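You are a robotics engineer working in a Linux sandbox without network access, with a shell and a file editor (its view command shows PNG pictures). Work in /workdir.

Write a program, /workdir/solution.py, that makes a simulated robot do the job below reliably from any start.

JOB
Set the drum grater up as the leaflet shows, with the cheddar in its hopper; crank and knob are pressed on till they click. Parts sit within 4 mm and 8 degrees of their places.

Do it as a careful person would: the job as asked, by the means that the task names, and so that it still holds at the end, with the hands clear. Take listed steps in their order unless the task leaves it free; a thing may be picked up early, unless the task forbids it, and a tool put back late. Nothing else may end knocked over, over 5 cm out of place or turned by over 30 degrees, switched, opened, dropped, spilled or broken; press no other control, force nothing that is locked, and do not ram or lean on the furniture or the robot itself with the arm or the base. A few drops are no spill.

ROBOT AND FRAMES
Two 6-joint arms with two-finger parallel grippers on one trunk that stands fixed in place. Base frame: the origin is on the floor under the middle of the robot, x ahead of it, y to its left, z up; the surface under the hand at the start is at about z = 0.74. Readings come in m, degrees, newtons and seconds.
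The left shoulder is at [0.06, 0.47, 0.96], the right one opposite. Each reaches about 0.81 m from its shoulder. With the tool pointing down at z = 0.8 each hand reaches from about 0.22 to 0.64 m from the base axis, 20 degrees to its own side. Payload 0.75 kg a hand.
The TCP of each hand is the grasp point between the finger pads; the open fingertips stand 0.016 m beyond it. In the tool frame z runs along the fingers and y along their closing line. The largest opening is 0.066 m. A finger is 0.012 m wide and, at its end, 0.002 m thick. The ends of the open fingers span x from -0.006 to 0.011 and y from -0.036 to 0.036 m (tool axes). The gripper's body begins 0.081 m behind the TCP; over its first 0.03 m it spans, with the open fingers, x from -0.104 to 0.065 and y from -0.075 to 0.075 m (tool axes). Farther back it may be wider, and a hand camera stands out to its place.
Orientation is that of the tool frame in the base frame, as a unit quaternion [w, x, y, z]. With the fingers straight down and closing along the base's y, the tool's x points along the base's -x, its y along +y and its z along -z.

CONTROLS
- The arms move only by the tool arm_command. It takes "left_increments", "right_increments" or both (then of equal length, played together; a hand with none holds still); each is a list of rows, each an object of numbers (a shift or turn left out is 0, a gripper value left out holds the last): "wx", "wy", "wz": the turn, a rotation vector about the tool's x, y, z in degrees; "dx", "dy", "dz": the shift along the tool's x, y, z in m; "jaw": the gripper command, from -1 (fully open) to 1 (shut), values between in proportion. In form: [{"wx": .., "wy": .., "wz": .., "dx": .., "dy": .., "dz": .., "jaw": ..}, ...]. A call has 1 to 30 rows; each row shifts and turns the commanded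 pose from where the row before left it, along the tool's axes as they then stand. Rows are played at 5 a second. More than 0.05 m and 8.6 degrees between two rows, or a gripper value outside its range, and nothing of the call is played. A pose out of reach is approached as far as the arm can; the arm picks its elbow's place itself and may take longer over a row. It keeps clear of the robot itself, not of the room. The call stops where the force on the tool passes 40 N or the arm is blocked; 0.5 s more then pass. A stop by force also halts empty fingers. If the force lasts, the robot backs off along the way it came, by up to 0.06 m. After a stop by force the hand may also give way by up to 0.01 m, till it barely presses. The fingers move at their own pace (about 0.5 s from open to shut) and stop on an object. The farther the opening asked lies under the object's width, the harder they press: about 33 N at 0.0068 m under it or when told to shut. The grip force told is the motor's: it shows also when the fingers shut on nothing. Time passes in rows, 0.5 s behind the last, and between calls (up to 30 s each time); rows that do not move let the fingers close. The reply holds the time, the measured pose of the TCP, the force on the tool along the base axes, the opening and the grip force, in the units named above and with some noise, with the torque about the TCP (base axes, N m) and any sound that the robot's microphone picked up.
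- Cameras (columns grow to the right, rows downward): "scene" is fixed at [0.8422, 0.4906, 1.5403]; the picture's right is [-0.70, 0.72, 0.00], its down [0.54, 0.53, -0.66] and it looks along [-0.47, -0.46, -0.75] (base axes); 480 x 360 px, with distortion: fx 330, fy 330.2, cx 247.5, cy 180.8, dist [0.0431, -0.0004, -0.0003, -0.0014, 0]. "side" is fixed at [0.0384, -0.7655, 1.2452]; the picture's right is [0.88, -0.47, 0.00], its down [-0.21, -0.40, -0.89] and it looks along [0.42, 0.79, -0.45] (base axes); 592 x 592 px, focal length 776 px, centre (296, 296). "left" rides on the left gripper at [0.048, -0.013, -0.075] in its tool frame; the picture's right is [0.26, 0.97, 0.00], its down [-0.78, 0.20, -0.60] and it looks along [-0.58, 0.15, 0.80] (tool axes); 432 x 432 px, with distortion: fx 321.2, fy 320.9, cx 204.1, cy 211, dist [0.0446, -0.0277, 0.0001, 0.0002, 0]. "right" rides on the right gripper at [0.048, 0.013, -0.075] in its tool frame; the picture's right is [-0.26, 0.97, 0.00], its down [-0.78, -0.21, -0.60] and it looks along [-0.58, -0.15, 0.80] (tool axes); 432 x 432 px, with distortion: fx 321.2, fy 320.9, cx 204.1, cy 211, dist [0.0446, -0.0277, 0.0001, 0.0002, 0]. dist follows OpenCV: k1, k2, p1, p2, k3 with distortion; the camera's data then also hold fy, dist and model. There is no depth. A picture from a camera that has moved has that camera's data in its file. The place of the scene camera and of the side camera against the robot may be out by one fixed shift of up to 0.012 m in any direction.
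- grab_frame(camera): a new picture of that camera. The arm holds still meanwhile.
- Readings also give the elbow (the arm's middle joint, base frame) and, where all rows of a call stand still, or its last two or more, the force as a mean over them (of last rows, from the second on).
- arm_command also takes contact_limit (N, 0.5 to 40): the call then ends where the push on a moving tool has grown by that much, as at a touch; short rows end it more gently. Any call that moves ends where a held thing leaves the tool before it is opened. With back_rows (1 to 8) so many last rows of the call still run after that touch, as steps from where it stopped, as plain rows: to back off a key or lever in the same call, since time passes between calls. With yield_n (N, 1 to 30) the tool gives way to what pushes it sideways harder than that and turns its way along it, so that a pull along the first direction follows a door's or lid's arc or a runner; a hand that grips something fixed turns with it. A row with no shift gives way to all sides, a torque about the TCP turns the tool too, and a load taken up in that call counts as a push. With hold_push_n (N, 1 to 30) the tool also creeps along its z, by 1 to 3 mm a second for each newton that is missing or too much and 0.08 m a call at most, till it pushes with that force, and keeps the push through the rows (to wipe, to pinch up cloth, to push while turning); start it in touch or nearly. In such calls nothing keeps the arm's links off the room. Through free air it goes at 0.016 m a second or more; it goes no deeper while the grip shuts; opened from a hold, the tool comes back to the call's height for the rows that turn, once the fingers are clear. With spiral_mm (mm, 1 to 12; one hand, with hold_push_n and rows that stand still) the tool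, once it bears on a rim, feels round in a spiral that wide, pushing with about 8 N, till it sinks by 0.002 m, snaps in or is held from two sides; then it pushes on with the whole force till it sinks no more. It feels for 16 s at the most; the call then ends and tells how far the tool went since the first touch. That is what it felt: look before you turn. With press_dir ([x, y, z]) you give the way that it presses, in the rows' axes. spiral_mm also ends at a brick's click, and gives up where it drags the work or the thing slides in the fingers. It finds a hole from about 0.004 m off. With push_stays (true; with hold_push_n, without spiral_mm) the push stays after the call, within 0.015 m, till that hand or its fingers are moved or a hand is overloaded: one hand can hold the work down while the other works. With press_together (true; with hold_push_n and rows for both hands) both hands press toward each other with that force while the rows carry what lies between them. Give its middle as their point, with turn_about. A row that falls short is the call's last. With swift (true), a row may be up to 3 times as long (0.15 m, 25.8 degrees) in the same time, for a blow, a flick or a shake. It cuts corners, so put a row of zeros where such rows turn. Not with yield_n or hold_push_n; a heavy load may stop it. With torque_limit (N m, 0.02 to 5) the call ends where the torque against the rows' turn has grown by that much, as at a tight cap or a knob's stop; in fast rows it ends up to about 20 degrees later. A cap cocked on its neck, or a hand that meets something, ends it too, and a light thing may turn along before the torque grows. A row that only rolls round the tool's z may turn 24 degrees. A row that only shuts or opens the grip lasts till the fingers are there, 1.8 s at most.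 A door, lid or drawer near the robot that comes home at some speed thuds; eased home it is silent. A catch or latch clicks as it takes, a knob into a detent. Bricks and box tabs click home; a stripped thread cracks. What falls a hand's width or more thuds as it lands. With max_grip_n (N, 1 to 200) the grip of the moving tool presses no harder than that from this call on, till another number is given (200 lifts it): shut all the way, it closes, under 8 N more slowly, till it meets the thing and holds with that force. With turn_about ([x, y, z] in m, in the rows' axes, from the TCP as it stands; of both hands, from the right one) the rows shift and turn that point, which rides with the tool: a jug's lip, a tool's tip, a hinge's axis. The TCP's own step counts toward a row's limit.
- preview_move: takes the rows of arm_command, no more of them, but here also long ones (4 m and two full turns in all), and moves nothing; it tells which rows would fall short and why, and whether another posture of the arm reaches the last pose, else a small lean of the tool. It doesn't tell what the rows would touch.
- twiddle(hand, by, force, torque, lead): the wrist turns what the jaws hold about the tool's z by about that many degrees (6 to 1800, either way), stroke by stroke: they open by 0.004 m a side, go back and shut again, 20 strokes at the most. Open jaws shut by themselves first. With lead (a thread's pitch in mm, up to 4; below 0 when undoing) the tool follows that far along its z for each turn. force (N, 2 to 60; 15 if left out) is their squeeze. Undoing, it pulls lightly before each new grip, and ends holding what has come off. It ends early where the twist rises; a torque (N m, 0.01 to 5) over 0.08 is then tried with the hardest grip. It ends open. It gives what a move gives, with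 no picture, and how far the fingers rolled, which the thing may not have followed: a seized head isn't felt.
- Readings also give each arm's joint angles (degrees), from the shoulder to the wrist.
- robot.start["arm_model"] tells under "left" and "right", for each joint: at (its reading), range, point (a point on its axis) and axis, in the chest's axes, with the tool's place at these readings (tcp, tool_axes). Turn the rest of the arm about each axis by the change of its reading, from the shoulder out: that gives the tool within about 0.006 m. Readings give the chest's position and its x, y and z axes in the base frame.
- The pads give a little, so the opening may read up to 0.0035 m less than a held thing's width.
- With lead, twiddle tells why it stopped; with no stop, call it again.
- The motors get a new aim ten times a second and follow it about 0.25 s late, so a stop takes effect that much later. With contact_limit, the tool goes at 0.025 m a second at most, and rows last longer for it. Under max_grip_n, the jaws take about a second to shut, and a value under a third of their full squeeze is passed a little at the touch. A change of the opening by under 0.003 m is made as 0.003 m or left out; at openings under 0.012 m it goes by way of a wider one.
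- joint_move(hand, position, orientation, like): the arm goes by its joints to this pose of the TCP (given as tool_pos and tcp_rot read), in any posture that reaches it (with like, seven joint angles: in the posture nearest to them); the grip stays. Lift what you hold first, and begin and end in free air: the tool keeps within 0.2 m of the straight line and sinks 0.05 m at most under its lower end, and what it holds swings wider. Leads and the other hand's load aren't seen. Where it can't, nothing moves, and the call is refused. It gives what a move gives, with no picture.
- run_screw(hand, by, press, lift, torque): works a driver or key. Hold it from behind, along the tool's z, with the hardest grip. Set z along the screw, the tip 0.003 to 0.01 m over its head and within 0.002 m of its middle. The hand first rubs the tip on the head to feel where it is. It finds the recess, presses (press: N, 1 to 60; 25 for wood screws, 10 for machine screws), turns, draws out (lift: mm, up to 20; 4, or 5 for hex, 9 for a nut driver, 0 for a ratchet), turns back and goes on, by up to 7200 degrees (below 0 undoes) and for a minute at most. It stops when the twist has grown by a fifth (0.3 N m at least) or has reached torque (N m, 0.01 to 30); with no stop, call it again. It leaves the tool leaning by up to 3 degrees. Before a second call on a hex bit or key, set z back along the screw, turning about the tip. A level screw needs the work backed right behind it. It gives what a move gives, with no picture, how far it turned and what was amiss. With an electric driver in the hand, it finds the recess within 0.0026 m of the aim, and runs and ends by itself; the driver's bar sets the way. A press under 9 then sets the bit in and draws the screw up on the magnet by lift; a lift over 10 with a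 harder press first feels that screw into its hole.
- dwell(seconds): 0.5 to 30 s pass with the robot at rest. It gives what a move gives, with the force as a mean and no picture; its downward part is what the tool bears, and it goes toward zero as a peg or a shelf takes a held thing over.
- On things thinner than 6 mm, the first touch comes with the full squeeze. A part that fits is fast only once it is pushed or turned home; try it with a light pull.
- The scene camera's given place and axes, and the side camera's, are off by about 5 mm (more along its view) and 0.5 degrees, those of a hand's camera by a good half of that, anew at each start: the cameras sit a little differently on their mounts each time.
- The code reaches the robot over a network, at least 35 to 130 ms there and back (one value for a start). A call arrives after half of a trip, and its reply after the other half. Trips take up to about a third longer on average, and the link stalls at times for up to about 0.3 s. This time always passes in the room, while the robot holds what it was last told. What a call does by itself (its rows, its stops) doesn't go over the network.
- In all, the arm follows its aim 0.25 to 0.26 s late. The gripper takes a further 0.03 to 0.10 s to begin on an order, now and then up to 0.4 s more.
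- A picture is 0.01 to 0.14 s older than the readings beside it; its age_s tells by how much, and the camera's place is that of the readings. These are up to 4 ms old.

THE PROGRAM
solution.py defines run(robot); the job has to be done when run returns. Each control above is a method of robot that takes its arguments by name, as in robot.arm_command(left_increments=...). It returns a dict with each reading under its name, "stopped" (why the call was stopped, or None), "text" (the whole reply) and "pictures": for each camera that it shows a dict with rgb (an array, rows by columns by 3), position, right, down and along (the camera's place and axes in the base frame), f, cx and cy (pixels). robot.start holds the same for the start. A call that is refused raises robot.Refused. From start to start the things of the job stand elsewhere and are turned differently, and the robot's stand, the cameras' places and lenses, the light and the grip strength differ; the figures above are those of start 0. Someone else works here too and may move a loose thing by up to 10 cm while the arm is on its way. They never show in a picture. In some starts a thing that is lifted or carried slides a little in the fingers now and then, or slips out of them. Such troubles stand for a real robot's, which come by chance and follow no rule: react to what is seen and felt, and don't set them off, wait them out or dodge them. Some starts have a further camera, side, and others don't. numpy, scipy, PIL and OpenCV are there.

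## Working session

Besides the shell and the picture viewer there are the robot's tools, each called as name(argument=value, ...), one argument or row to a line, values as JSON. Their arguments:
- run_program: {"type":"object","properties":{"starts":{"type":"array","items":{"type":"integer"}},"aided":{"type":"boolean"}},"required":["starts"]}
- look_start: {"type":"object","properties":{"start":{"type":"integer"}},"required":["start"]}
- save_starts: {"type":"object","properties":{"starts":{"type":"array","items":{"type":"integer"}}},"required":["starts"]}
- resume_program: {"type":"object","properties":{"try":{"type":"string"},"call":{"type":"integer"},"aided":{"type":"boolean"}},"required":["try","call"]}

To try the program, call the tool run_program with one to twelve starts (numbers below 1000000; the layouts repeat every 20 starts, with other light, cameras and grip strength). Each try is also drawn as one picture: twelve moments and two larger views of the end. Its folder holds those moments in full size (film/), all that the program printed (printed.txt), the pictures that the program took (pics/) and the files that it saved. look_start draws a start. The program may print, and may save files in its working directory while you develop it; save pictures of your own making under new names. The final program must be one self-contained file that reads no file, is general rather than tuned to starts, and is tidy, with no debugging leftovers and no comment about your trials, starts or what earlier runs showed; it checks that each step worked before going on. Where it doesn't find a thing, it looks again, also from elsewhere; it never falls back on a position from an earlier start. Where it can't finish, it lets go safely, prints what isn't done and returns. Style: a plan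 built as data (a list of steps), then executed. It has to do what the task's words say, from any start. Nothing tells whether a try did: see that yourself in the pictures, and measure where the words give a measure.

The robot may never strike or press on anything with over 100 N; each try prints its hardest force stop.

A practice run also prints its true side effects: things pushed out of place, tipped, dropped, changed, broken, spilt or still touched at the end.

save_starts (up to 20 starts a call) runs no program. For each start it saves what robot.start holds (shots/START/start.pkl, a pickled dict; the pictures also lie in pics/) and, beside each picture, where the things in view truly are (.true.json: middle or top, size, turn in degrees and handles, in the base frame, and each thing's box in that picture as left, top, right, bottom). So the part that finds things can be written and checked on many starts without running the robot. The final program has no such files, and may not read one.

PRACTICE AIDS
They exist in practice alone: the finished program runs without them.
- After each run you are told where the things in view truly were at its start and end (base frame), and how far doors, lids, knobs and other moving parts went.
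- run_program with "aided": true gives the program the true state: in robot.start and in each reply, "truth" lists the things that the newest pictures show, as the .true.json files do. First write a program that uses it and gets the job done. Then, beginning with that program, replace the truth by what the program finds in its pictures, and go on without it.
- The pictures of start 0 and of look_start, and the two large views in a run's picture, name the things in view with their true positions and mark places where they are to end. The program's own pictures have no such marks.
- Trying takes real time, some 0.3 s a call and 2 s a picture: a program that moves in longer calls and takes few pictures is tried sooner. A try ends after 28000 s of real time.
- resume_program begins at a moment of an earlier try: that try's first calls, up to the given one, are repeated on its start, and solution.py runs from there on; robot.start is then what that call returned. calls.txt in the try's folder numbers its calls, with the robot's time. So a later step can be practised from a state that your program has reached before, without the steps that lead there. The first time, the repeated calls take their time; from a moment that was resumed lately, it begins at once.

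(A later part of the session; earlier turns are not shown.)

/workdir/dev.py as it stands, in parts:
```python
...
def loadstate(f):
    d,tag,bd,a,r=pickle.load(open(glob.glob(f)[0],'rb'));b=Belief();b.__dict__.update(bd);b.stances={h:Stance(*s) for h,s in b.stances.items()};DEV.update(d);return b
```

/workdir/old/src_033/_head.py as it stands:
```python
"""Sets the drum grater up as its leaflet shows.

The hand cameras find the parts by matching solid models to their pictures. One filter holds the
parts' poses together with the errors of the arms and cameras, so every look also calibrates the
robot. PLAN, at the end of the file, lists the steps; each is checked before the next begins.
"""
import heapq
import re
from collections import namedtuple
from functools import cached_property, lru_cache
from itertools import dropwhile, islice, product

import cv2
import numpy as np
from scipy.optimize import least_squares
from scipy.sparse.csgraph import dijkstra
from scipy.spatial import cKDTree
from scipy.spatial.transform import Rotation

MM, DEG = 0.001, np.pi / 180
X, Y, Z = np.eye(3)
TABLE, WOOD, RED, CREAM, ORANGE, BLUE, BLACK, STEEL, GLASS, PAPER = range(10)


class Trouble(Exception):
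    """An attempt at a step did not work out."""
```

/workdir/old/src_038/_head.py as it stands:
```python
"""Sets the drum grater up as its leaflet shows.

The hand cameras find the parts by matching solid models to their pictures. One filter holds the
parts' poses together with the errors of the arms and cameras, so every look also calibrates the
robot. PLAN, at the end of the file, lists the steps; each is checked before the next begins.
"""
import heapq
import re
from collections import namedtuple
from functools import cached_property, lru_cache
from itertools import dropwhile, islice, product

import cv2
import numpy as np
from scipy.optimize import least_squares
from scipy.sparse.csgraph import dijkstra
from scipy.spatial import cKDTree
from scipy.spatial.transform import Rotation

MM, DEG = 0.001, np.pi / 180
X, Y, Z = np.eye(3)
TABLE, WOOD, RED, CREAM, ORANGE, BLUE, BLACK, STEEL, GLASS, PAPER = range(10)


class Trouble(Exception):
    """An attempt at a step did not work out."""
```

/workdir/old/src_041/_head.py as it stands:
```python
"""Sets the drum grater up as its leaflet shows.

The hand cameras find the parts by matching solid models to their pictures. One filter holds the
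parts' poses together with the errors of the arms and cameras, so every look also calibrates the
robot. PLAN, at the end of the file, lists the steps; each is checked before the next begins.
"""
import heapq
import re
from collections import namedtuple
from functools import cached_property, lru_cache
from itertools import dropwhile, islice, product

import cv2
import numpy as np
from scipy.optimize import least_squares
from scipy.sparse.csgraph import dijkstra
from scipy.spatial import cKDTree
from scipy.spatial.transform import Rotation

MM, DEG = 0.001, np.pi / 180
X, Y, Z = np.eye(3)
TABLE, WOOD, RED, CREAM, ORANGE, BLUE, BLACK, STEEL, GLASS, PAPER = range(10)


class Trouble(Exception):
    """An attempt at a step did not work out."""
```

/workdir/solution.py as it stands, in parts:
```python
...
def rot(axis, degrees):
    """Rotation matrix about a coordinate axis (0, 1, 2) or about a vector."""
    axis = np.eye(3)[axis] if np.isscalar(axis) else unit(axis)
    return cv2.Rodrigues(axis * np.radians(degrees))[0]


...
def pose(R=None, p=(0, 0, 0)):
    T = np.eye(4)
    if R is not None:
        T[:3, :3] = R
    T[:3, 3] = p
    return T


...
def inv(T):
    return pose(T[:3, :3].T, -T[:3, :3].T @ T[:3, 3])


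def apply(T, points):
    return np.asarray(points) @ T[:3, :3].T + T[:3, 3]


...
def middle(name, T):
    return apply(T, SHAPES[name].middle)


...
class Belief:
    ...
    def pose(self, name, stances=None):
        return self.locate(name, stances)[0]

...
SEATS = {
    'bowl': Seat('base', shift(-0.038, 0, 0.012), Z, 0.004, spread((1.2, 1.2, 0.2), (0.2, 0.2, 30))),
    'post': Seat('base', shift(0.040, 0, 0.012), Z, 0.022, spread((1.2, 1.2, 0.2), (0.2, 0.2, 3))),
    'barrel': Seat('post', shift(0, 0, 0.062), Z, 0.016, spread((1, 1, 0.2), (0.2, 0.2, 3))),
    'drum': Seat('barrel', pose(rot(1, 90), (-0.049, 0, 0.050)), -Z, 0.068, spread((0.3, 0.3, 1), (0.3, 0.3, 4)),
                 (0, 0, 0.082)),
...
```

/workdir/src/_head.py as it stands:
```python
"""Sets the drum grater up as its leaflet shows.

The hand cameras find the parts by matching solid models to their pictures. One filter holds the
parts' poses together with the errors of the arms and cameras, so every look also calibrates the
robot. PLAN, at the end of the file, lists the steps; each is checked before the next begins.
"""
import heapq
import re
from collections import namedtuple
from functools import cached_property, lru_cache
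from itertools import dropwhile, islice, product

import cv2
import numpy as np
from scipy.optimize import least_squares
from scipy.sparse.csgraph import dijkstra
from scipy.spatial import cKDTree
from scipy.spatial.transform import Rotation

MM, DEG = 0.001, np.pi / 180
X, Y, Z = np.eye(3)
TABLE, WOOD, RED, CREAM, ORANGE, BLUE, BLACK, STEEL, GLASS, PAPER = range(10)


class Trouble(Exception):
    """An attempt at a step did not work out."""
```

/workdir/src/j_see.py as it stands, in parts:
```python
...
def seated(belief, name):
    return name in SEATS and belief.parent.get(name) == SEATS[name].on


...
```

View /workdir/runs/041_start110/film.png

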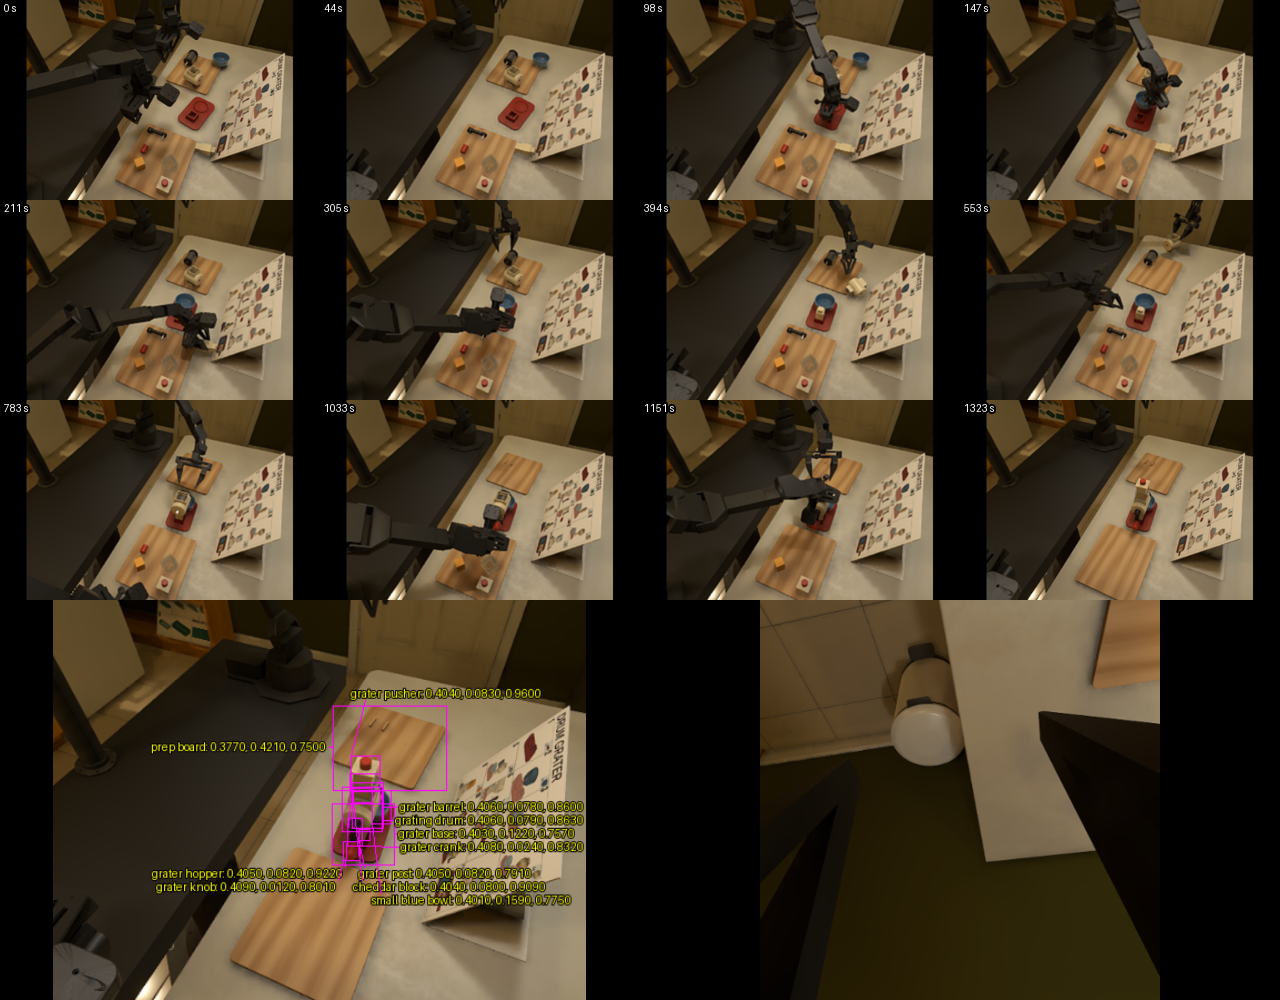

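run_program(
  starts=[116,117,118,119,120,121,122,123],
)

```text
start 116: the program ran to its end; ended at 1055 s after 491 calls; force stops 0; side effects: none; picture: runs/042_start116/film.png
truly, at the start (base frame, m): grater base middle [0.427, 0.108, 0.757], turned -99.0 degrees; grater post middle [0.35, -0.006, 0.756], turned -79.0 degrees; grater barrel middle [0.376, 0.307, 0.798], turned 16.0 degrees; grating drum middle [0.335, 0.463, 0.779], turned 81.0 degrees; grater hopper middle [0.419, -0.166, 0.778], turned 27.0 degrees; cheddar block middle [0.44, -0.221, 0.773], turned -74.0 degrees; grater pusher middle [0.513, -0.262, 0.782], turned 100.0 degrees; small blue bowl middle [0.465, 0.51, 0.775], turned -91.0 degrees; grater crank middle [0.318, -0.117, 0.764], turned 15.0 degrees; grater knob middle [0.327, -0.199, 0.764], turned 15.0 degrees; prep board middle [0.393, -0.191, 0.746], turned -75.0 degrees; prep board middle [0.385, 0.407, 0.75], turned -99.0 degrees; grater leaflet middle [0.674, 0.034, 0.873], turned -85.0 degrees
truly, at the end (base frame, m): grater base middle [0.39, 0.063, 0.757], turned -87.0 degrees; grater post middle [0.393, 0.023, 0.791], turned 93.0 degrees; grater barrel middle [0.394, 0.019, 0.86], turned -87.0 degrees; grating drum middle [0.394, 0.019, 0.863], turned -179.0 degrees; grater hopper middle [0.393, 0.024, 0.922], turned 3.0 degrees; cheddar block middle [0.392, 0.022, 0.909], turned 92.0 degrees; grater pusher middle [0.392, 0.024, 0.96], turned -86.0 degrees; small blue bowl middle [0.389, 0.101, 0.775], turned 27.0 degrees; grater crank middle [0.396, -0.036, 0.832], turned -179.0 degrees; grater knob middle [0.395, -0.048, 0.801], turned 3.0 degrees; prep board middle [0.385,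 0.407, 0.75], turned -99.0 degrees; prep board middle [0.393, -0.19, 0.746], turned -75.0 degrees
The grater is set up.

start 117: the program ran to its end; ended at 850 s after 409 calls; force stops 0; side effects: none; picture: runs/042_start117/film.png
truly, at the start (base frame, m): grater base middle [0.494, 0.047, 0.757], turned -101.0 degrees; grater post middle [0.451, -0.195, 0.791], turned 150.0 degrees; grater barrel middle [0.429, 0.253, 0.798], turned 63.0 degrees; grating drum middle [0.371, 0.391, 0.779], turned 82.0 degrees; grater hopper middle [0.544, -0.239, 0.778], turned -30.0 degrees; cheddar block middle [0.346, -0.263, 0.773], turned 130.0 degrees; grater pusher middle [0.462, -0.315, 0.782], turned 107.0 degrees; small blue bowl middle [0.563, 0.425, 0.772], turned -147.0 degrees; grater crank middle [0.406, -0.124, 0.764], turned -5.0 degrees; grater knob middle [0.386, -0.204, 0.764], turned -5.0 degrees; prep board middle [0.451, -0.218, 0.746], turned -95.0 degrees; prep board middle [0.422, 0.336, 0.75], turned -98.0 degrees; grater leaflet middle [0.718, 0.013, 0.873], turned -84.0 degrees
truly, at the end (base frame, m): grater base middle [0.396, 0.034, 0.757], turned -94.0 degrees; grater post middle [0.393, -0.005, 0.791], turned 176.0 degrees; grater barrel middle [0.393, -0.01, 0.86], turned -94.0 degrees; grating drum middle [0.393, -0.01, 0.863], turned 173.0 degrees; grater hopper middle [0.394, -0.006, 0.922], turned -5.0 degrees; cheddar block middle [0.395, -0.005, 0.909], turned -5.0 degrees; grater pusher middle [0.395, -0.006, 0.96], turned -4.0 degrees; small blue bowl middle [0.398, 0.072, 0.775], turned 175.0 degrees; grater crank middle [0.388, -0.065, 0.832], turned 173.0 degrees; grater knob middle [0.387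, -0.076, 0.801], turned 174.0 degrees; prep board middle [0.422, 0.336, 0.75], turned -98.0 degrees; prep board middle [0.451, -0.218, 0.746], turned -95.0 degrees
The grater is set up.

start 118: the program ran to its end; ended at 980 s after 459 calls; force stops 0; side effects: none; picture: runs/042_start118/film.png
truly, at the start (base frame, m): grater base middle [0.442, 0.078, 0.757], turned -88.0 degrees; grater post middle [0.41, -0.292, 0.791], turned -146.0 degrees; grater barrel middle [0.499, 0.291, 0.798], turned -115.0 degrees; grating drum middle [0.329, 0.452, 0.779], turned 89.0 degrees; grater hopper middle [0.39, -0.152, 0.778], turned 93.0 degrees; cheddar block middle [0.51, -0.166, 0.773], turned -120.0 degrees; grater pusher middle [0.584, -0.25, 0.761], turned 82.0 degrees; small blue bowl middle [0.474, 0.491, 0.775], turned -137.0 degrees; grater crank middle [0.346, -0.077, 0.764], turned 0.0 degrees; grater knob middle [0.333, -0.159, 0.764], turned 0.0 degrees; prep board middle [0.399, -0.167, 0.746], turned -90.0 degrees; prep board middle [0.386, 0.403, 0.75], turned -91.0 degrees; grater leaflet middle [0.674, 0.105, 0.873], turned -90.0 degrees
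truly, at the end (base frame, m): grater base middle [0.382, 0.084, 0.757], turned -91.0 degrees; grater post middle [0.381, 0.044, 0.791], turned 89.0 degrees; grater barrel middle [0.382, 0.04, 0.86], turned -91.0 degrees; grating drum middle [0.382, 0.04, 0.863], turned 173.0 degrees; grater hopper middle [0.382, 0.044, 0.922], turned 89.0 degrees; cheddar block middle [0.383, 0.045, 0.909], turned -91.0 degrees; grater pusher middle [0.384, 0.045, 0.96], turned 89.0 degrees; small blue bowl middle [0.382, 0.121, 0.775], turned -52.0 degrees; grater crank middle [0.381, -0.016, 0.832], turned 142.0 degrees; grater knob middle [0.381, -0.027, 0.801], turned -1.0 degrees; prep board middle [0.386, 0.403, 0.75], turned -91.0 degrees
Trouble: the bowl has shifted in the fingers
Trouble: the knob has shifted in the fingers
Trouble: the way is out of reach
The grater is set up.

start 119: the program ran to its end; ended at 913 s after 422 calls; force stops 0; side effects: none; picture: runs/042_start119/film.png
truly, at the start (base frame, m): grater base middle [0.431, 0.091, 0.757], turned -93.0 degrees; grater post middle [0.451, -0.093, 0.791], turned 50.0 degrees; grater barrel middle [0.331, 0.278, 0.798], turned 35.0 degrees; grating drum middle [0.308, 0.429, 0.779], turned 82.0 degrees; grater hopper middle [0.583, -0.19, 0.763], turned 89.0 degrees; cheddar block middle [0.315, -0.271, 0.773], turned -70.0 degrees; grater pusher middle [0.431, -0.242, 0.782], turned -75.0 degrees; small blue bowl middle [0.455, 0.411, 0.775], turned -120.0 degrees; grater crank middle [0.339, -0.086, 0.764], turned 3.0 degrees; grater knob middle [0.33, -0.168, 0.764], turned 3.0 degrees; prep board middle [0.396, -0.173, 0.746], turned -87.0 degrees; prep board middle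 [0.359, 0.374, 0.75], turned -98.0 degrees; grater leaflet middle [0.674, 0.054, 0.873], turned -89.0 degrees
truly, at the end (base frame, m): grater base middle [0.374, 0.071, 0.757], turned -88.0 degrees; grater post middle [0.375, 0.032, 0.791], turned 91.0 degrees; grater barrel middle [0.376, 0.028, 0.86], turned -89.0 degrees; grating drum middle [0.375, 0.028, 0.863], turned 178.0 degrees; grater hopper middle [0.376, 0.032, 0.922], turned -179.0 degrees; cheddar block middle [0.377, 0.034, 0.909], turned -179.0 degrees; grater pusher middle [0.377, 0.033, 0.96], turned 91.0 degrees; small blue bowl middle [0.373, 0.109, 0.775], turned 10.0 degrees; grater crank middle [0.376, -0.028, 0.832], turned 177.0 degrees; grater knob middle [0.376, -0.039, 0.801], turned 1.0 degrees; prep board middle [0.359, 0.374, 0.75], turned -98.0 degrees
The grater is set up.

start 120: the program ran to its end; ended at 865 s after 409 calls; force stops 0; side effects: none; picture: runs/042_start120/film.png
truly, at the start (base frame, m): grater base middle [0.431, 0.005, 0.757], turned 2.0 degrees; grater post middle [0.423, -0.15, 0.791], turned -3.0 degrees; grater barrel middle [0.423, 0.248, 0.798], turned 9.0 degrees; grating drum middle [0.339, 0.355, 0.779], turned 83.0 degrees; grater hopper middle [0.469, -0.297, 0.778], turned -128.0 degrees; cheddar block middle [0.344, -0.359, 0.773], turned -72.0 degrees; grater pusher middle [0.402, -0.36, 0.782], turned -72.0 degrees; small blue bowl middle [0.507, 0.361, 0.775], turned 145.0 degrees; grater crank middle [0.333, -0.182, 0.764], turned 6.0 degrees; grater knob middle [0.329, -0.264, 0.764], turned 6.0 degrees; prep board middle [0.396, -0.265, 0.746], turned -84.0 degrees; prep board middle [0.391, 0.3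, 0.75], turned -97.0 degrees; grater leaflet middle [0.667, 0.063, 0.873], turned -85.0 degrees
truly, at the end (base frame, m): grater base middle [0.375, 0.035, 0.757], turned -84.0 degrees; grater post middle [0.379, -0.004, 0.791], turned -174.0 degrees; grater barrel middle [0.38, -0.008, 0.86], turned -84.0 degrees; grating drum middle [0.38, -0.008, 0.863], turned 8.0 degrees; grater hopper middle [0.38, -0.004, 0.922], turned 6.0 degrees; cheddar block middle [0.381, -0.003, 0.909], turned -172.0 degrees; grater pusher middle [0.381, -0.003, 0.96], turned 96.0 degrees; small blue bowl middle [0.372, 0.073, 0.775], turned -116.0 degrees; grater crank middle [0.386, -0.063, 0.832], turned 8.0 degrees; grater knob middle [0.388, -0.075, 0.801], turned 6.0 degrees; prep board middle [0.391, 0.3, 0.75], turned -97.0 degrees; prep board middle [0.396, -0.265, 0.746], turned -84.0 degrees
The grater is set up.

start 121: the program ran to its end; ended at 917 s after 436 calls; force stops 0; side effects: none; picture: runs/042_start121/film.png
truly, at the start (base frame, m): grater base middle [0.488, 0.068, 0.757], turned -25.0 degrees; grater post middle [0.596, -0.075, 0.76], turned -12.0 degrees; grater barrel middle [0.394, 0.267, 0.798], turned 104.0 degrees; grating drum middle [0.411, 0.404, 0.779], turned 74.0 degrees; grater hopper middle [0.556, -0.202, 0.778], turned 104.0 degrees; cheddar block middle [0.393, -0.275, 0.773], turned -96.0 degrees; grater pusher middle [0.452, -0.268, 0.782], turned -98.0 degrees; small blue bowl middle [0.545, 0.315, 0.775], turned -143.0 degrees; grater crank middle [0.392, -0.125, 0.764], turned 3.0 degrees; grater knob middle [0.383, -0.207, 0.764], turned 3.0 degrees; prep board middle [0.45, -0.212, 0.746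], turned -87.0 degrees
truly, at the end (base frame, m): grater base middle [0.388, 0.031, 0.757], turned -91.0 degrees; grater post middle [0.388, -0.009, 0.791], turned 90.0 degrees; grater barrel middle [0.388, -0.013, 0.86], turned -89.0 degrees; grating drum middle [0.388, -0.013, 0.863], turned 3.0 degrees; grater hopper middle [0.388, -0.009, 0.922], turned -178.0 degrees; cheddar block middle [0.389, -0.007, 0.909], turned -178.0 degrees; grater pusher middle [0.39, -0.008, 0.96], turned 92.0 degrees; small blue bowl middle [0.389, 0.069, 0.775], turned -166.0 degrees; grater crank middle [0.391, -0.069, 0.832], turned 3.0 degrees; grater knob middle [0.392, -0.08, 0.801], turned 2.0 degrees; prep board middle [0.453, 0.342, 0.75], turned -106.0 degrees; prep board middle [0.449, -0.212, 0.746], turned -87.0 degrees
The grater is set up.

start 122: the program ran to its end; ended at 1053 s after 502 calls; force stops 0; side effects: none; picture: runs/042_start122/film.png
truly, at the start (base frame, m): grater base middle [0.464, 0.001, 0.757], turned 114.0 degrees; grater post middle [0.329, -0.398, 0.791], turned 10.0 degrees; grater barrel middle [0.408, 0.212, 0.798], turned -22.0 degrees; grating drum middle [0.364, 0.353, 0.779], turned 84.0 degrees; grater hopper middle [0.489, -0.289, 0.778], turned -16.0 degrees; cheddar block middle [0.559, -0.359, 0.756], turned -96.0 degrees; grater pusher middle [0.405, -0.313, 0.782], turned -164.0 degrees; small blue bowl middle [0.479, 0.356, 0.775], turned -96.0 degrees; grater crank middle [0.329, -0.191, 0.764], turned 7.0 degrees; grater knob middle [0.326, -0.274, 0.764], turned 7.0 degrees; prep board middle [0.392, -0.275, 0.746], turned -83.0 degrees; grater leaflet middle [0.666, -0.041, 0.873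], turned -89.0 degrees; prep board middle [0.417, 0.3, 0.75], turned -96.0 degrees
truly, at the end (base frame, m): grater base middle [0.38, 0.024, 0.757], turned -94.0 degrees; grater post middle [0.377, -0.016, 0.791], turned -94.0 degrees; grater barrel middle [0.377, -0.02, 0.86], turned -95.0 degrees; grating drum middle [0.377, -0.019, 0.863], turned 173.0 degrees; grater hopper middle [0.377, -0.015, 0.922], turned -95.0 degrees; cheddar block middle [0.376, -0.015, 0.909], turned 85.0 degrees; grater pusher middle [0.376, -0.015, 0.96], turned 85.0 degrees; small blue bowl middle [0.383, 0.062, 0.775], turned -140.0 degrees; grater crank middle [0.372, -0.074, 0.832], turned 173.0 degrees; grater knob middle [0.37, -0.086, 0.801], turned 175.0 degrees; prep board middle [0.417, 0.3, 0.75], turned -96.0 degrees; prep board middle [0.392, -0.275, 0.746], turned -83.0 degrees
The grater is set up.

start 123: the program ran to its end; ended at 937 s after 453 calls; force stops 0; side effects: none; picture: runs/042_start123/film.png
truly, at the start (base frame, m): grater base middle [0.533, -0.054, 0.757], turned -91.0 degrees; grater post middle [0.423, -0.448, 0.791], turned 127.0 degrees; grater barrel middle [0.421, 0.112, 0.798], turned -48.0 degrees; grating drum middle [0.411, 0.249, 0.779], turned 90.0 degrees; grater hopper middle [0.554, -0.422, 0.778], turned -117.0 degrees; cheddar block middle [0.363, -0.374, 0.773], turned 132.0 degrees; grater pusher middle [0.463, -0.348, 0.782], turned -72.0 degrees; small blue bowl middle [0.539, 0.24, 0.775], turned 175.0 degrees; grater crank middle [0.421, -0.226, 0.764], turned -5.0 degrees; grater knob middle [0.401, -0.306, 0.764], turned -5.0 degrees; prep board middle [0.466, -0.32, 0.746], turned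 -95.0 degrees; prep board middle [0.469, 0.2, 0.75], turned -90.0 degrees
truly, at the end (base frame, m): grater base middle [0.4, -0.051, 0.757], turned -90.0 degrees; grater post middle [0.401, -0.09, 0.791], turned 179.0 degrees; grater barrel middle [0.401, -0.094, 0.86], turned -91.0 degrees; grating drum middle [0.401, -0.094, 0.863], turned 172.0 degrees; grater hopper middle [0.401, -0.09, 0.922], turned -1.0 degrees; cheddar block middle [0.403, -0.092, 0.909], turned 90.0 degrees; grater pusher middle [0.401, -0.09, 0.96], turned 89.0 degrees; small blue bowl middle [0.401, -0.014, 0.775], turned 146.0 degrees; grater crank middle [0.4, -0.15, 0.832], turned 172.0 degrees; grater knob middle [0.399, -0.161, 0.801], turned -1.0 degrees; prep board middle [0.466, -0.32, 0.746], turned -95.0 degrees
The grater is set up.
```

run_program(
  starts=[124,125,126,127],
)

```text
start 124: the program ran to its end; ended at 1004 s after 490 calls; force stops 0; side effects: none; picture: runs/043_start124/film.png
truly, at the start (base frame, m): grater base middle [0.415, 0.054, 0.757], turned 89.0 degrees; grater post middle [0.437, -0.096, 0.791], turned -36.0 degrees; grater barrel middle [0.299, 0.28, 0.798], turned -101.0 degrees; grating drum middle [0.297, 0.434, 0.779], turned 83.0 degrees; grater hopper middle [0.454, -0.237, 0.778], turned 18.0 degrees; cheddar block middle [0.355, -0.218, 0.773], turned 173.0 degrees; grater pusher middle [0.323, -0.302, 0.782], turned 36.0 degrees; small blue bowl middle [0.446, 0.338, 0.775], turned 127.0 degrees; grater crank middle [0.296, -0.126, 0.764], turned 0.0 degrees; grater knob middle [0.282, -0.208, 0.764], turned 0.0 degrees; prep board middle [0.348, -0.217, 0.746], turned -90.0 degrees; grater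 leaflet middle [0.622, 0.001, 0.873], turned -85.0 degrees; prep board middle [0.349, 0.379, 0.75], turned -97.0 degrees
truly, at the end (base frame, m): grater base middle [0.384, 0.028, 0.757], turned -84.0 degrees; grater post middle [0.388, -0.012, 0.791], turned 5.0 degrees; grater barrel middle [0.389, -0.015, 0.86], turned -85.0 degrees; grating drum middle [0.389, -0.016, 0.863], turned -177.0 degrees; grater hopper middle [0.388, -0.011, 0.922], turned -175.0 degrees; cheddar block middle [0.387, -0.011, 0.909], turned 95.0 degrees; grater pusher middle [0.387, -0.011, 0.96], turned -84.0 degrees; small blue bowl middle [0.38, 0.065, 0.775], turned -132.0 degrees; grater crank middle [0.393, -0.071, 0.832], turned -178.0 degrees; grater knob middle [0.393, -0.083, 0.801], turned -175.0 degrees; prep board middle [0.349, 0.379, 0.75], turned -97.0 degrees; prep board middle [0.348, -0.217, 0.746], turned -90.0 degrees
Trouble: the way is out of reach
The grater is set up.

start 125: the program ran to its end; ended at 995 s after 476 calls; force stops 0; side effects: none; picture: runs/043_start125/film.png
truly, at the start (base frame, m): grater base middle [0.506, 0.056, 0.757], turned -89.0 degrees; grater post middle [0.478, -0.121, 0.791], turned -80.0 degrees; grater barrel middle [0.442, 0.279, 0.798], turned 105.0 degrees; grating drum middle [0.421, 0.427, 0.779], turned 76.0 degrees; grater hopper middle [0.588, -0.227, 0.771], turned 60.0 degrees; cheddar block middle [0.355, -0.284, 0.773], turned 162.0 degrees; grater pusher middle [0.523, -0.303, 0.782], turned -52.0 degrees; small blue bowl middle [0.552, 0.239, 0.775], turned -108.0 degrees; grater crank middle [0.382, -0.137, 0.764], turned 4.0 degrees; grater knob middle [0.375, -0.219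, 0.764], turned 4.0 degrees; prep board middle [0.441, -0.223, 0.746], turned -86.0 degrees; prep board middle [0.466, 0.366, 0.75], turned -104.0 degrees; grater leaflet middle [0.724, 0.055, 0.873], turned -90.0 degrees
truly, at the end (base frame, m): grater base middle [0.393, 0.029, 0.757], turned -88.0 degrees; grater post middle [0.394, -0.011, 0.791], turned 2.0 degrees; grater barrel middle [0.394, -0.015, 0.86], turned -88.0 degrees; grating drum middle [0.394, -0.014, 0.863], turned 4.0 degrees; grater hopper middle [0.394, -0.01, 0.922], turned 92.0 degrees; cheddar block middle [0.394, -0.009, 0.909], turned 2.0 degrees; grater pusher middle [0.396, -0.01, 0.96], turned -88.0 degrees; small blue bowl middle [0.392, 0.067, 0.775], turned -162.0 degrees; grater crank middle [0.397, -0.069, 0.832], turned 4.0 degrees; grater knob middle [0.398, -0.081, 0.801], turned 2.0 degrees; prep board middle [0.466, 0.366, 0.75], turned -104.0 degrees; prep board middle [0.441, -0.223, 0.746], turned -86.0 degrees
Trouble: the arm stopped: stopped in row 1 (right hand): the held thing left the tool; the commanded pose is now the measured one
Trouble: the hopper has shifted in the fingers
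The grater is set up.

start 126: the program ran to its end; ended at 840 s after 394 calls; force stops 0; side effects: none; picture: runs/043_start126/film.png
truly, at the start (base frame, m): grater base middle [0.424, 0.051, 0.757], turned -70.0 degrees; grater post middle [0.381, -0.351, 0.791], turned -129.0 degrees; grater barrel middle [0.354, 0.246, 0.798], turned 142.0 degrees; grating drum middle [0.308, 0.368, 0.779], turned 90.0 degrees; grater hopper middle [0.524, -0.227, 0.763], turned -93.0 degrees; cheddar block middle [0.505, -0.331, 0.756], turned -30.0 degrees; grater pusher middle [0.343, -0.278, 0.782], turned 178.0 degrees; small blue bowl middle [0.421, 0.436, 0.775], turned 25.0 degrees; grater crank middle [0.296, -0.127, 0.764], turned 0.0 degrees; grater knob middle [0.283, -0.209, 0.764], turned 0.0 degrees; prep board middle [0.349, -0.217, 0.746], turned -90.0 degrees; grater leaflet middle [0.624, 0.055, 0.873], turned -90.0 degrees; prep board middle [0.366, 0.32, 0.75], turned -90.0 degrees
truly, at the end (base frame, m): grater base middle [0.393, 0.037, 0.757], turned -95.0 degrees; grater post middle [0.39, -0.003, 0.791], turned 85.0 degrees; grater barrel middle [0.39, -0.007, 0.86], turned -95.0 degrees; grating drum middle [0.39, -0.007, 0.863], turned 128.0 degrees; grater hopper middle [0.39, -0.003, 0.922], turned 175.0 degrees; cheddar block middle [0.391, -0.002, 0.909], turned -6.0 degrees; grater pusher middle [0.392, -0.002, 0.96], turned 85.0 degrees; small blue bowl middle [0.397, 0.074, 0.775], turned 158.0 degrees; grater crank middle [0.385, -0.062, 0.832], turned 62.0 degrees; grater knob middle [0.384, -0.074, 0.801], turned -5.0 degrees; prep board middle [0.366, 0.32, 0.75], turned -90.0 degrees; prep board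 middle [0.349, -0.217, 0.746], turned -90.0 degrees
The grater is set up.

start 127: the program ran to its end; ended at 863 s after 411 calls; force stops 0; side effects: none; picture: runs/043_start127/film.png
truly, at the start (base frame, m): grater base middle [0.427, 0.137, 0.757], turned -46.0 degrees; grater post middle [0.483, -0.042, 0.791], turned -22.0 degrees; grater barrel middle [0.489, 0.332, 0.798], turned 101.0 degrees; grating drum middle [0.345, 0.467, 0.779], turned 87.0 degrees; grater hopper middle [0.414, -0.125, 0.778], turned -119.0 degrees; cheddar block middle [0.319, -0.22, 0.773], turned 49.0 degrees; grater pusher middle [0.57, -0.207, 0.761], turned 51.0 degrees; small blue bowl middle [0.512, 0.502, 0.775], turned 13.0 degrees; grater crank middle [0.346, -0.027, 0.764], turned 0.0 degrees; grater knob middle [0.333, -0.109, 0.764], turned 0.0 degrees; prep board middle [0.399, -0.117, 0.746], turned -90.0 degrees; prep board middle [0.401, 0.416, 0.75], turned -93.0 degrees; grater leaflet middle [0.671, 0.088, 0.873], turned -87.0 degrees
truly, at the end (base frame, m): grater base middle [0.391, 0.134, 0.757], turned -85.0 degrees; grater post middle [0.394, 0.094, 0.791], turned -86.0 degrees; grater barrel middle [0.394, 0.09, 0.86], turned -86.0 degrees; grating drum middle [0.394, 0.09, 0.863], turned 7.0 degrees; grater hopper middle [0.394, 0.094, 0.922], turned 4.0 degrees; cheddar block middle [0.394, 0.096, 0.909], turned 4.0 degrees; grater pusher middle [0.395, 0.095, 0.96], turned -176.0 degrees; small blue bowl middle [0.388, 0.171, 0.775], turned 148.0 degrees; grater crank middle [0.399, 0.035, 0.832], turned 7.0 degrees; grater knob middle [0.401, 0.023, 0.801], turned 4.0 degrees; prep board middle [0.401, 0.416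, 0.75], turned -93.0 degrees
The grater is set up.
```

```bash
cd /workdir && ls runs/043_start125 && cat > t51.py <<'E'
from dev import *
# true end places as reported (x y in mm, turn): base post barrel drum hopper cheddar pusher bowl crank knob
D="""108 378 24 -91|377 -15 -92|378 -19 -92|378 -19|378 -15 -2|379 -15 -5|379 -15 178|378 63|375 -74|374 -86
109 394 -23 -88|395 -64 1|396 -68 -88|396 -67|396 -64 -88|396 -63 -177|395 -64 -178|394 14|397 -123|397 -135
110 403 122 -87|405 82 2|406 78 -88|406 79|405 82 -178|404 80 92|404 83 -88|401 159|408 24|409 12
111 391 27 -90|391 -13 180|391 -17 -92|391 -17|391 -12 -2|390 -14 -1|389 -12 88|392 65|390 -73|390 -84
112 383 28 -91|383 -12 179|383 -16 -92|383 -17|383 -12 -1|381 -10 -1|382 -11 -91|384 65|380 -72|378 -84
113 391 83 -92|391 43 -92|391 39 -92|391 39|391 43 -92|392 45 180|393 44 88|393 120|390 -17|391 -28
114 376 74 -92|375 34 178|375 30 -92|375 30|375 34 -92|376 34 88|376 33 88|378 111|372 -25|372 -37
115 379 28 -94|376 -11 86|376 -16 -94|376 -16|376 -11 -4|377 -11 -4|378 -11 -4|381 67|372 -71|371 -83
116 390 63 -87|393 23 93|394 19 -87|394 19|393 24 3|392 22 92|392 24 -86|389 101|396 -36|395 -48
117 396 34 -94|393 -5 176|393 -10 -94|393 -10|394 -6 -5|395 -5 -5|395 -6 -4|398 72|388 -65|387 -76
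118 382 84 -91|381 44 89|382 40 -91|382 40|382 44 89|383 45 -91|384 45 89|382 121|381 -16|381 -27
119 374 71 -88|375 32 91|376 28 -89|375 28|376 32 -179|377 34 -179|377 33 91|373 109|376 -28|376 -39
120 375 35 -84|379 -4 -174|380 -8 -84|380 -8|380 -4 6|381 -3 -172|381 -3 96|372 73|386 -63|388 -75
121 388 31 -91|388 -9 90|388 -13 -89|388 -13|388 -9 -178|389 -7 -178|390 -8 92|389 69|391 -69|392 -80
122 380 24 -94|377 -16 -94|377 -20 -95|377 -19|377 -15 -95|376 -15 85|376 -15 85|383 62|372 -74|370 -86
123 400 -51 -90|401 -90 179|401 -94 -91|401 -94|401 -90 -1|403 -92 90|401 -90 89|401 -14|400 -150|399 -161
124 384 28 -84|388 -12 5|389 -15 -85|389 -16|388 -11 -175|387 -11 95|387 -11 -84|380 65|393 -71|393 -83
125 393 29 -88|394 -11 2|394 -15 -88|394 -14|394 -10 92|394 -9 2|396 -10 -88|392 67|397 -69|398 -81
126 393 37 -95|390 -3 85|390 -7 -95|390 -7|390 -3 175|391 -2 -6|392 -2 85|397 74|385 -62|384 -74
127 391 134 -85|394 94 -86|394 90 -86|394 90|394 94 4|394 96 4|395 95 -176|388 171|399 35|401 23"""
N='base post barrel drum hopper cheddar pusher bowl crank knob'.split();Zs=dict(zip(N,(757,791,860,863,922,909,960,775,832,801)))
worst={n:0 for n in N[1:]};turn=0
for l in D.split('\n'):
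    P=dict(zip(N,[list(map(float,p.split())) for p in l[4:].split('|')]));B=pose(rot(2,P['base'][2]),(P['base'][0]*MM,P['base'][1]*MM,.74));nom={'base':np.eye(4)}
    for n,s in SEATS.items():
        nom[n]=nom[s.on]@s.pose
        worst[n]=max(worst[n],round(float(np.linalg.norm(apply(inv(B),np.array([*P[n][:2],Zs[n]])*MM)-middle(n,nom[n])))*1000,1))
        if len(P[n])>2: turn=max(turn,abs((P[n][2]-P['base'][2]+45)%90-45))
print(worst,'worst turn',turn)
E
python3 t51.py; cat src/_head.py src/[a-x]_*.py src/z_*.py | grep -v '#DEV' | cmp - solution.py && echo "solution.py is the final build"; grep -n "^\s*#\|  # " solution.py | grep -v -- "------" | cut -c1-170; grep -c "print(" solution.py; grep -n "left the tool" runs/043_start125/calls.txt | head -3
```

```text
calls.txt
film
film.png
pics
printed.txt
solution.py
{'post': 1.4, 'barrel': 1.7, 'drum': 2.1, 'hopper': 1.4, 'cheddar': 3.4, 'pusher': 3.5, 'bowl': 1.6, 'crank': 4.9, 'knob': 6.0} worst turn 4.0
solution.py is the final build
265:        # A ring of probes round each sample tells whether the finished solid has an edge there.
374:# The ways in which a loose thing rests on a level surface, the usual one first.
617:# Typical colours of each paint, under a light in which the table shows as its first entry.
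798:        # Neighbours on one line are averaged, which quiets the grain.
1553:# Where the fingertips may close on a part (mm in its own frame), along which line, and whether it can be seated so.
1569:# A part's place on the one below it, the way out of it in the part's own frame, how deep it goes in from the
1570:# first touch, its play when seated, the point of it that has to find the way in, and how much of the way is left
1571:# when the hand lets go.
1730:# Postures from which each hand's camera covers its half of the table.
1739:# The turns after which a part looks much the same; the other parts may be mistaken end for end.
1748:    # Mere grain matches the faint hopper fairly well, so while it is empty its walls also have to stand out.
1910:        # A poor match may be that of a part which has fallen over, so its other ways of resting are tried too.
2020:    # Closing centres the part between the fingers and squares it to them.
2106:    # The base clings to the table and turns less than the hand does, the more so the less it slides.
2
```

View /workdir/runs/043_start125/film.png

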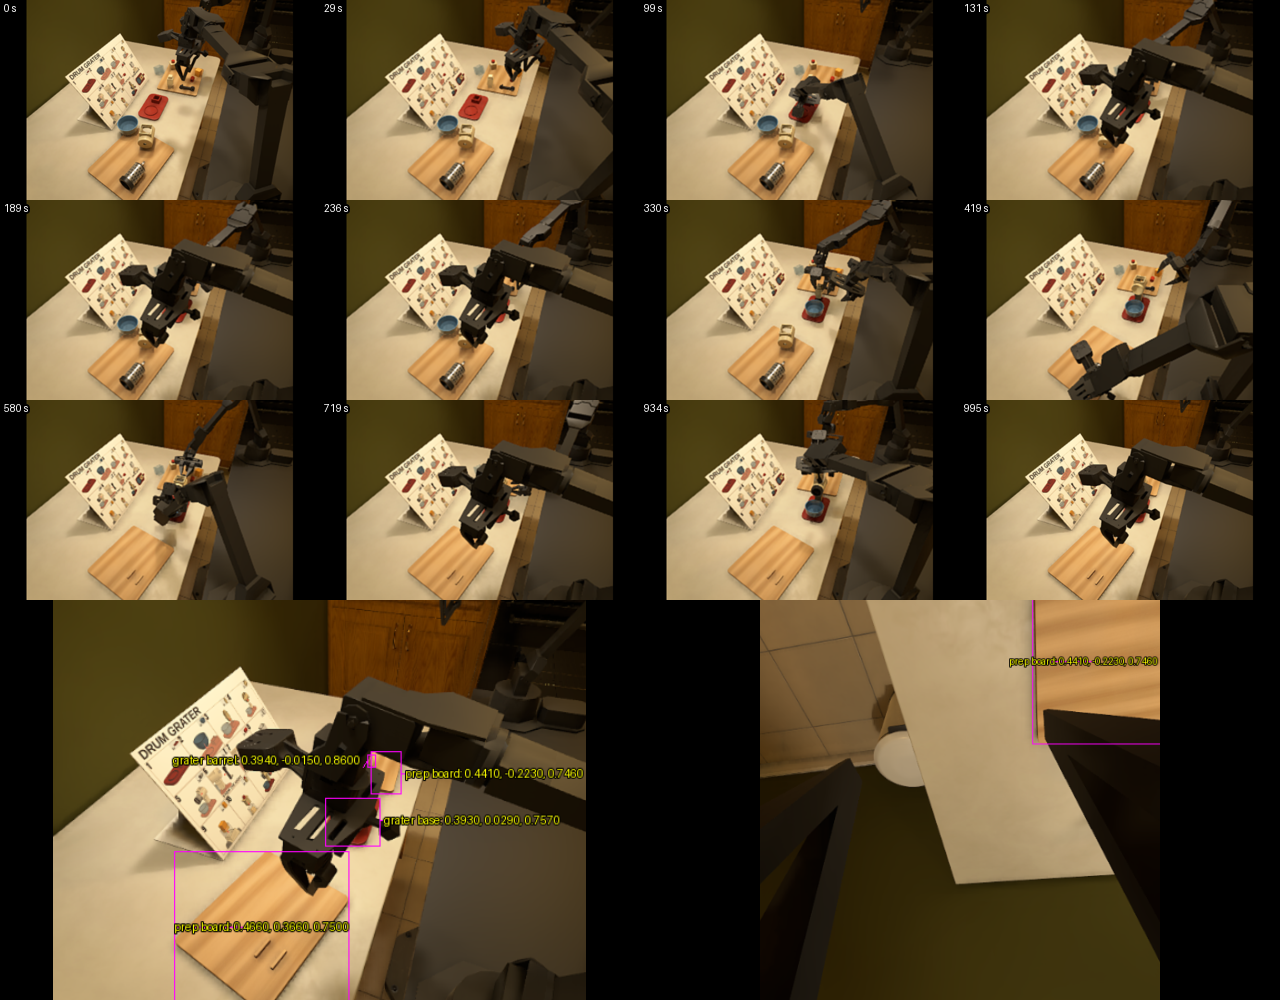

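```bash
cd /workdir && cat >> t51.py <<'E'
for l in D.split('\n'):
    P=dict(zip(N,[list(map(float,p.split())) for p in l[4:].split('|')]));o=[]
    for ref in ('base','barrel'):
        R=rot(2,P[ref][2]);o.append([round(float((R.T@np.r_[np.subtract(P[n][:2],P[ref][:2]),0])[1]),1) for n in ('crank','knob')])
    print(l[:3],'aside of base',o[0],'of barrel',o[1],'barrel turn',P['barrel'][2]-P['base'][2])
import re
E=[]
for d in sorted(glob.glob('runs/03[1278]_start*')+glob.glob('runs/040_*')):
    b=loadstate(sorted(glob.glob(d+'/state_*.pk'))[-1]);s=[l for l in open(d+'/log.txt') if l.startswith('SCORE')]
    if s and seated(b,'knob'): E.append((apply(inv(b.pose('base')),middle('knob',b.pose('knob')))[1]/MM,float(re.search(r'knob [-\d]+,([-\d]+)',s[0])[1])))
E=np.array(E);print(E.T.round(1));print('rms true',E[:,1].std(),'rms of belief-true',(E[:,0]-E[:,1]).std(),(E[:,0]-E[:,1]).mean())
E
python3 t51.py
```

```text
{'post': 1.4, 'barrel': 1.7, 'drum': 2.1, 'hopper': 1.4, 'cheddar': 3.4, 'pusher': 3.5, 'bowl': 1.6, 'crank': 4.9, 'knob': 6.0} worst turn 4.0
108 aside of base [-1.3, -2.1] of barrel [-1.1, -1.7] barrel turn -1.0
109 aside of base [-0.5, -0.9] of barrel [-0.9, -1.3] barrel turn 0.0
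110 aside of base [-0.1, 0.2] of barrel [0.1, 0.7] barrel turn -1.0
111 aside of base [-1.0, -1.0] of barrel [1.0, 1.3] barrel turn -2.0
112 aside of base [-1.3, -3.0] of barrel [-1.0, -2.6] barrel turn -1.0
113 aside of base [2.5, 3.9] of barrel [1.0, 2.3] barrel turn 0.0
114 aside of base [-0.5, -0.1] of barrel [-1.1, -0.7] barrel turn 0.0
115 aside of base [-0.1, -0.2] of barrel [-0.2, -0.3] barrel turn 0.0
116 aside of base [0.8, -0.8] of barrel [-0.9, -2.5] barrel turn 0.0
117 aside of base [-1.1, -1.3] of barrel [-1.2, -1.4] barrel turn 0.0
118 aside of base [0.7, 0.9] of barrel [-0.0, 0.2] barrel turn 0.0
119 aside of base [-1.5, -1.8] of barrel [-1.0, -1.2] barrel turn -1.0
120 aside of base [0.7, 1.4] of barrel [0.2, 1.0] barrel turn 0.0
121 aside of base [4.7, 5.9] of barrel [2.0, 2.8] barrel turn 2.0
122 aside of base [-1.1, -2.3] of barrel [-0.3, -1.2] barrel turn -1.0
123 aside of base [-0.0, -1.0] of barrel [-0.0, -0.8] barrel turn -1.0
124 aside of base [-1.4, -2.7] of barrel [-0.9, -1.9] barrel turn -1.0
125 aside of base [0.6, 1.2] of barrel [1.1, 1.7] barrel turn 0.0
126 aside of base [0.7, 0.7] of barrel [-0.2, -0.1] barrel turn 0.0
127 aside of base [-0.7, 0.3] of barrel [1.2, 2.3] barrel turn -1.0
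[[ 1.   2.   2.4  0.1  0.5  4.8 -2.1 -1.7 -0.7 -1.   0.1 -0.4 -0.6  0.3  1.1 -1.1  0.1  2.   0.8 -0.6 -0.6 -0.1  2.7 -2.1  2.1 -1.1 -0.  -0.1  0.1 -0.8  0.2 -0.6 -0.5 -2.1 -0.9  1.9 -0.8 -0.1  1.5
  -0.5]
 [ 1.   1.   2.  -0.   0.   3.  -3.  -2.  -1.  -1.  -0.  -1.  -0.   0.   1.  -1.  -2.   0.   1.  -1.   0.  -0.   2.  -2.   2.  -1.   0.  -1.  -1.  -1.   0.  -1.  -1.  -2.  -1.   2.  -0.  -0.   3.
  -0. ]]
rms true 1.3635890143294642 rms of belief-true 0.6858225581176525 0.25725280689578145
```

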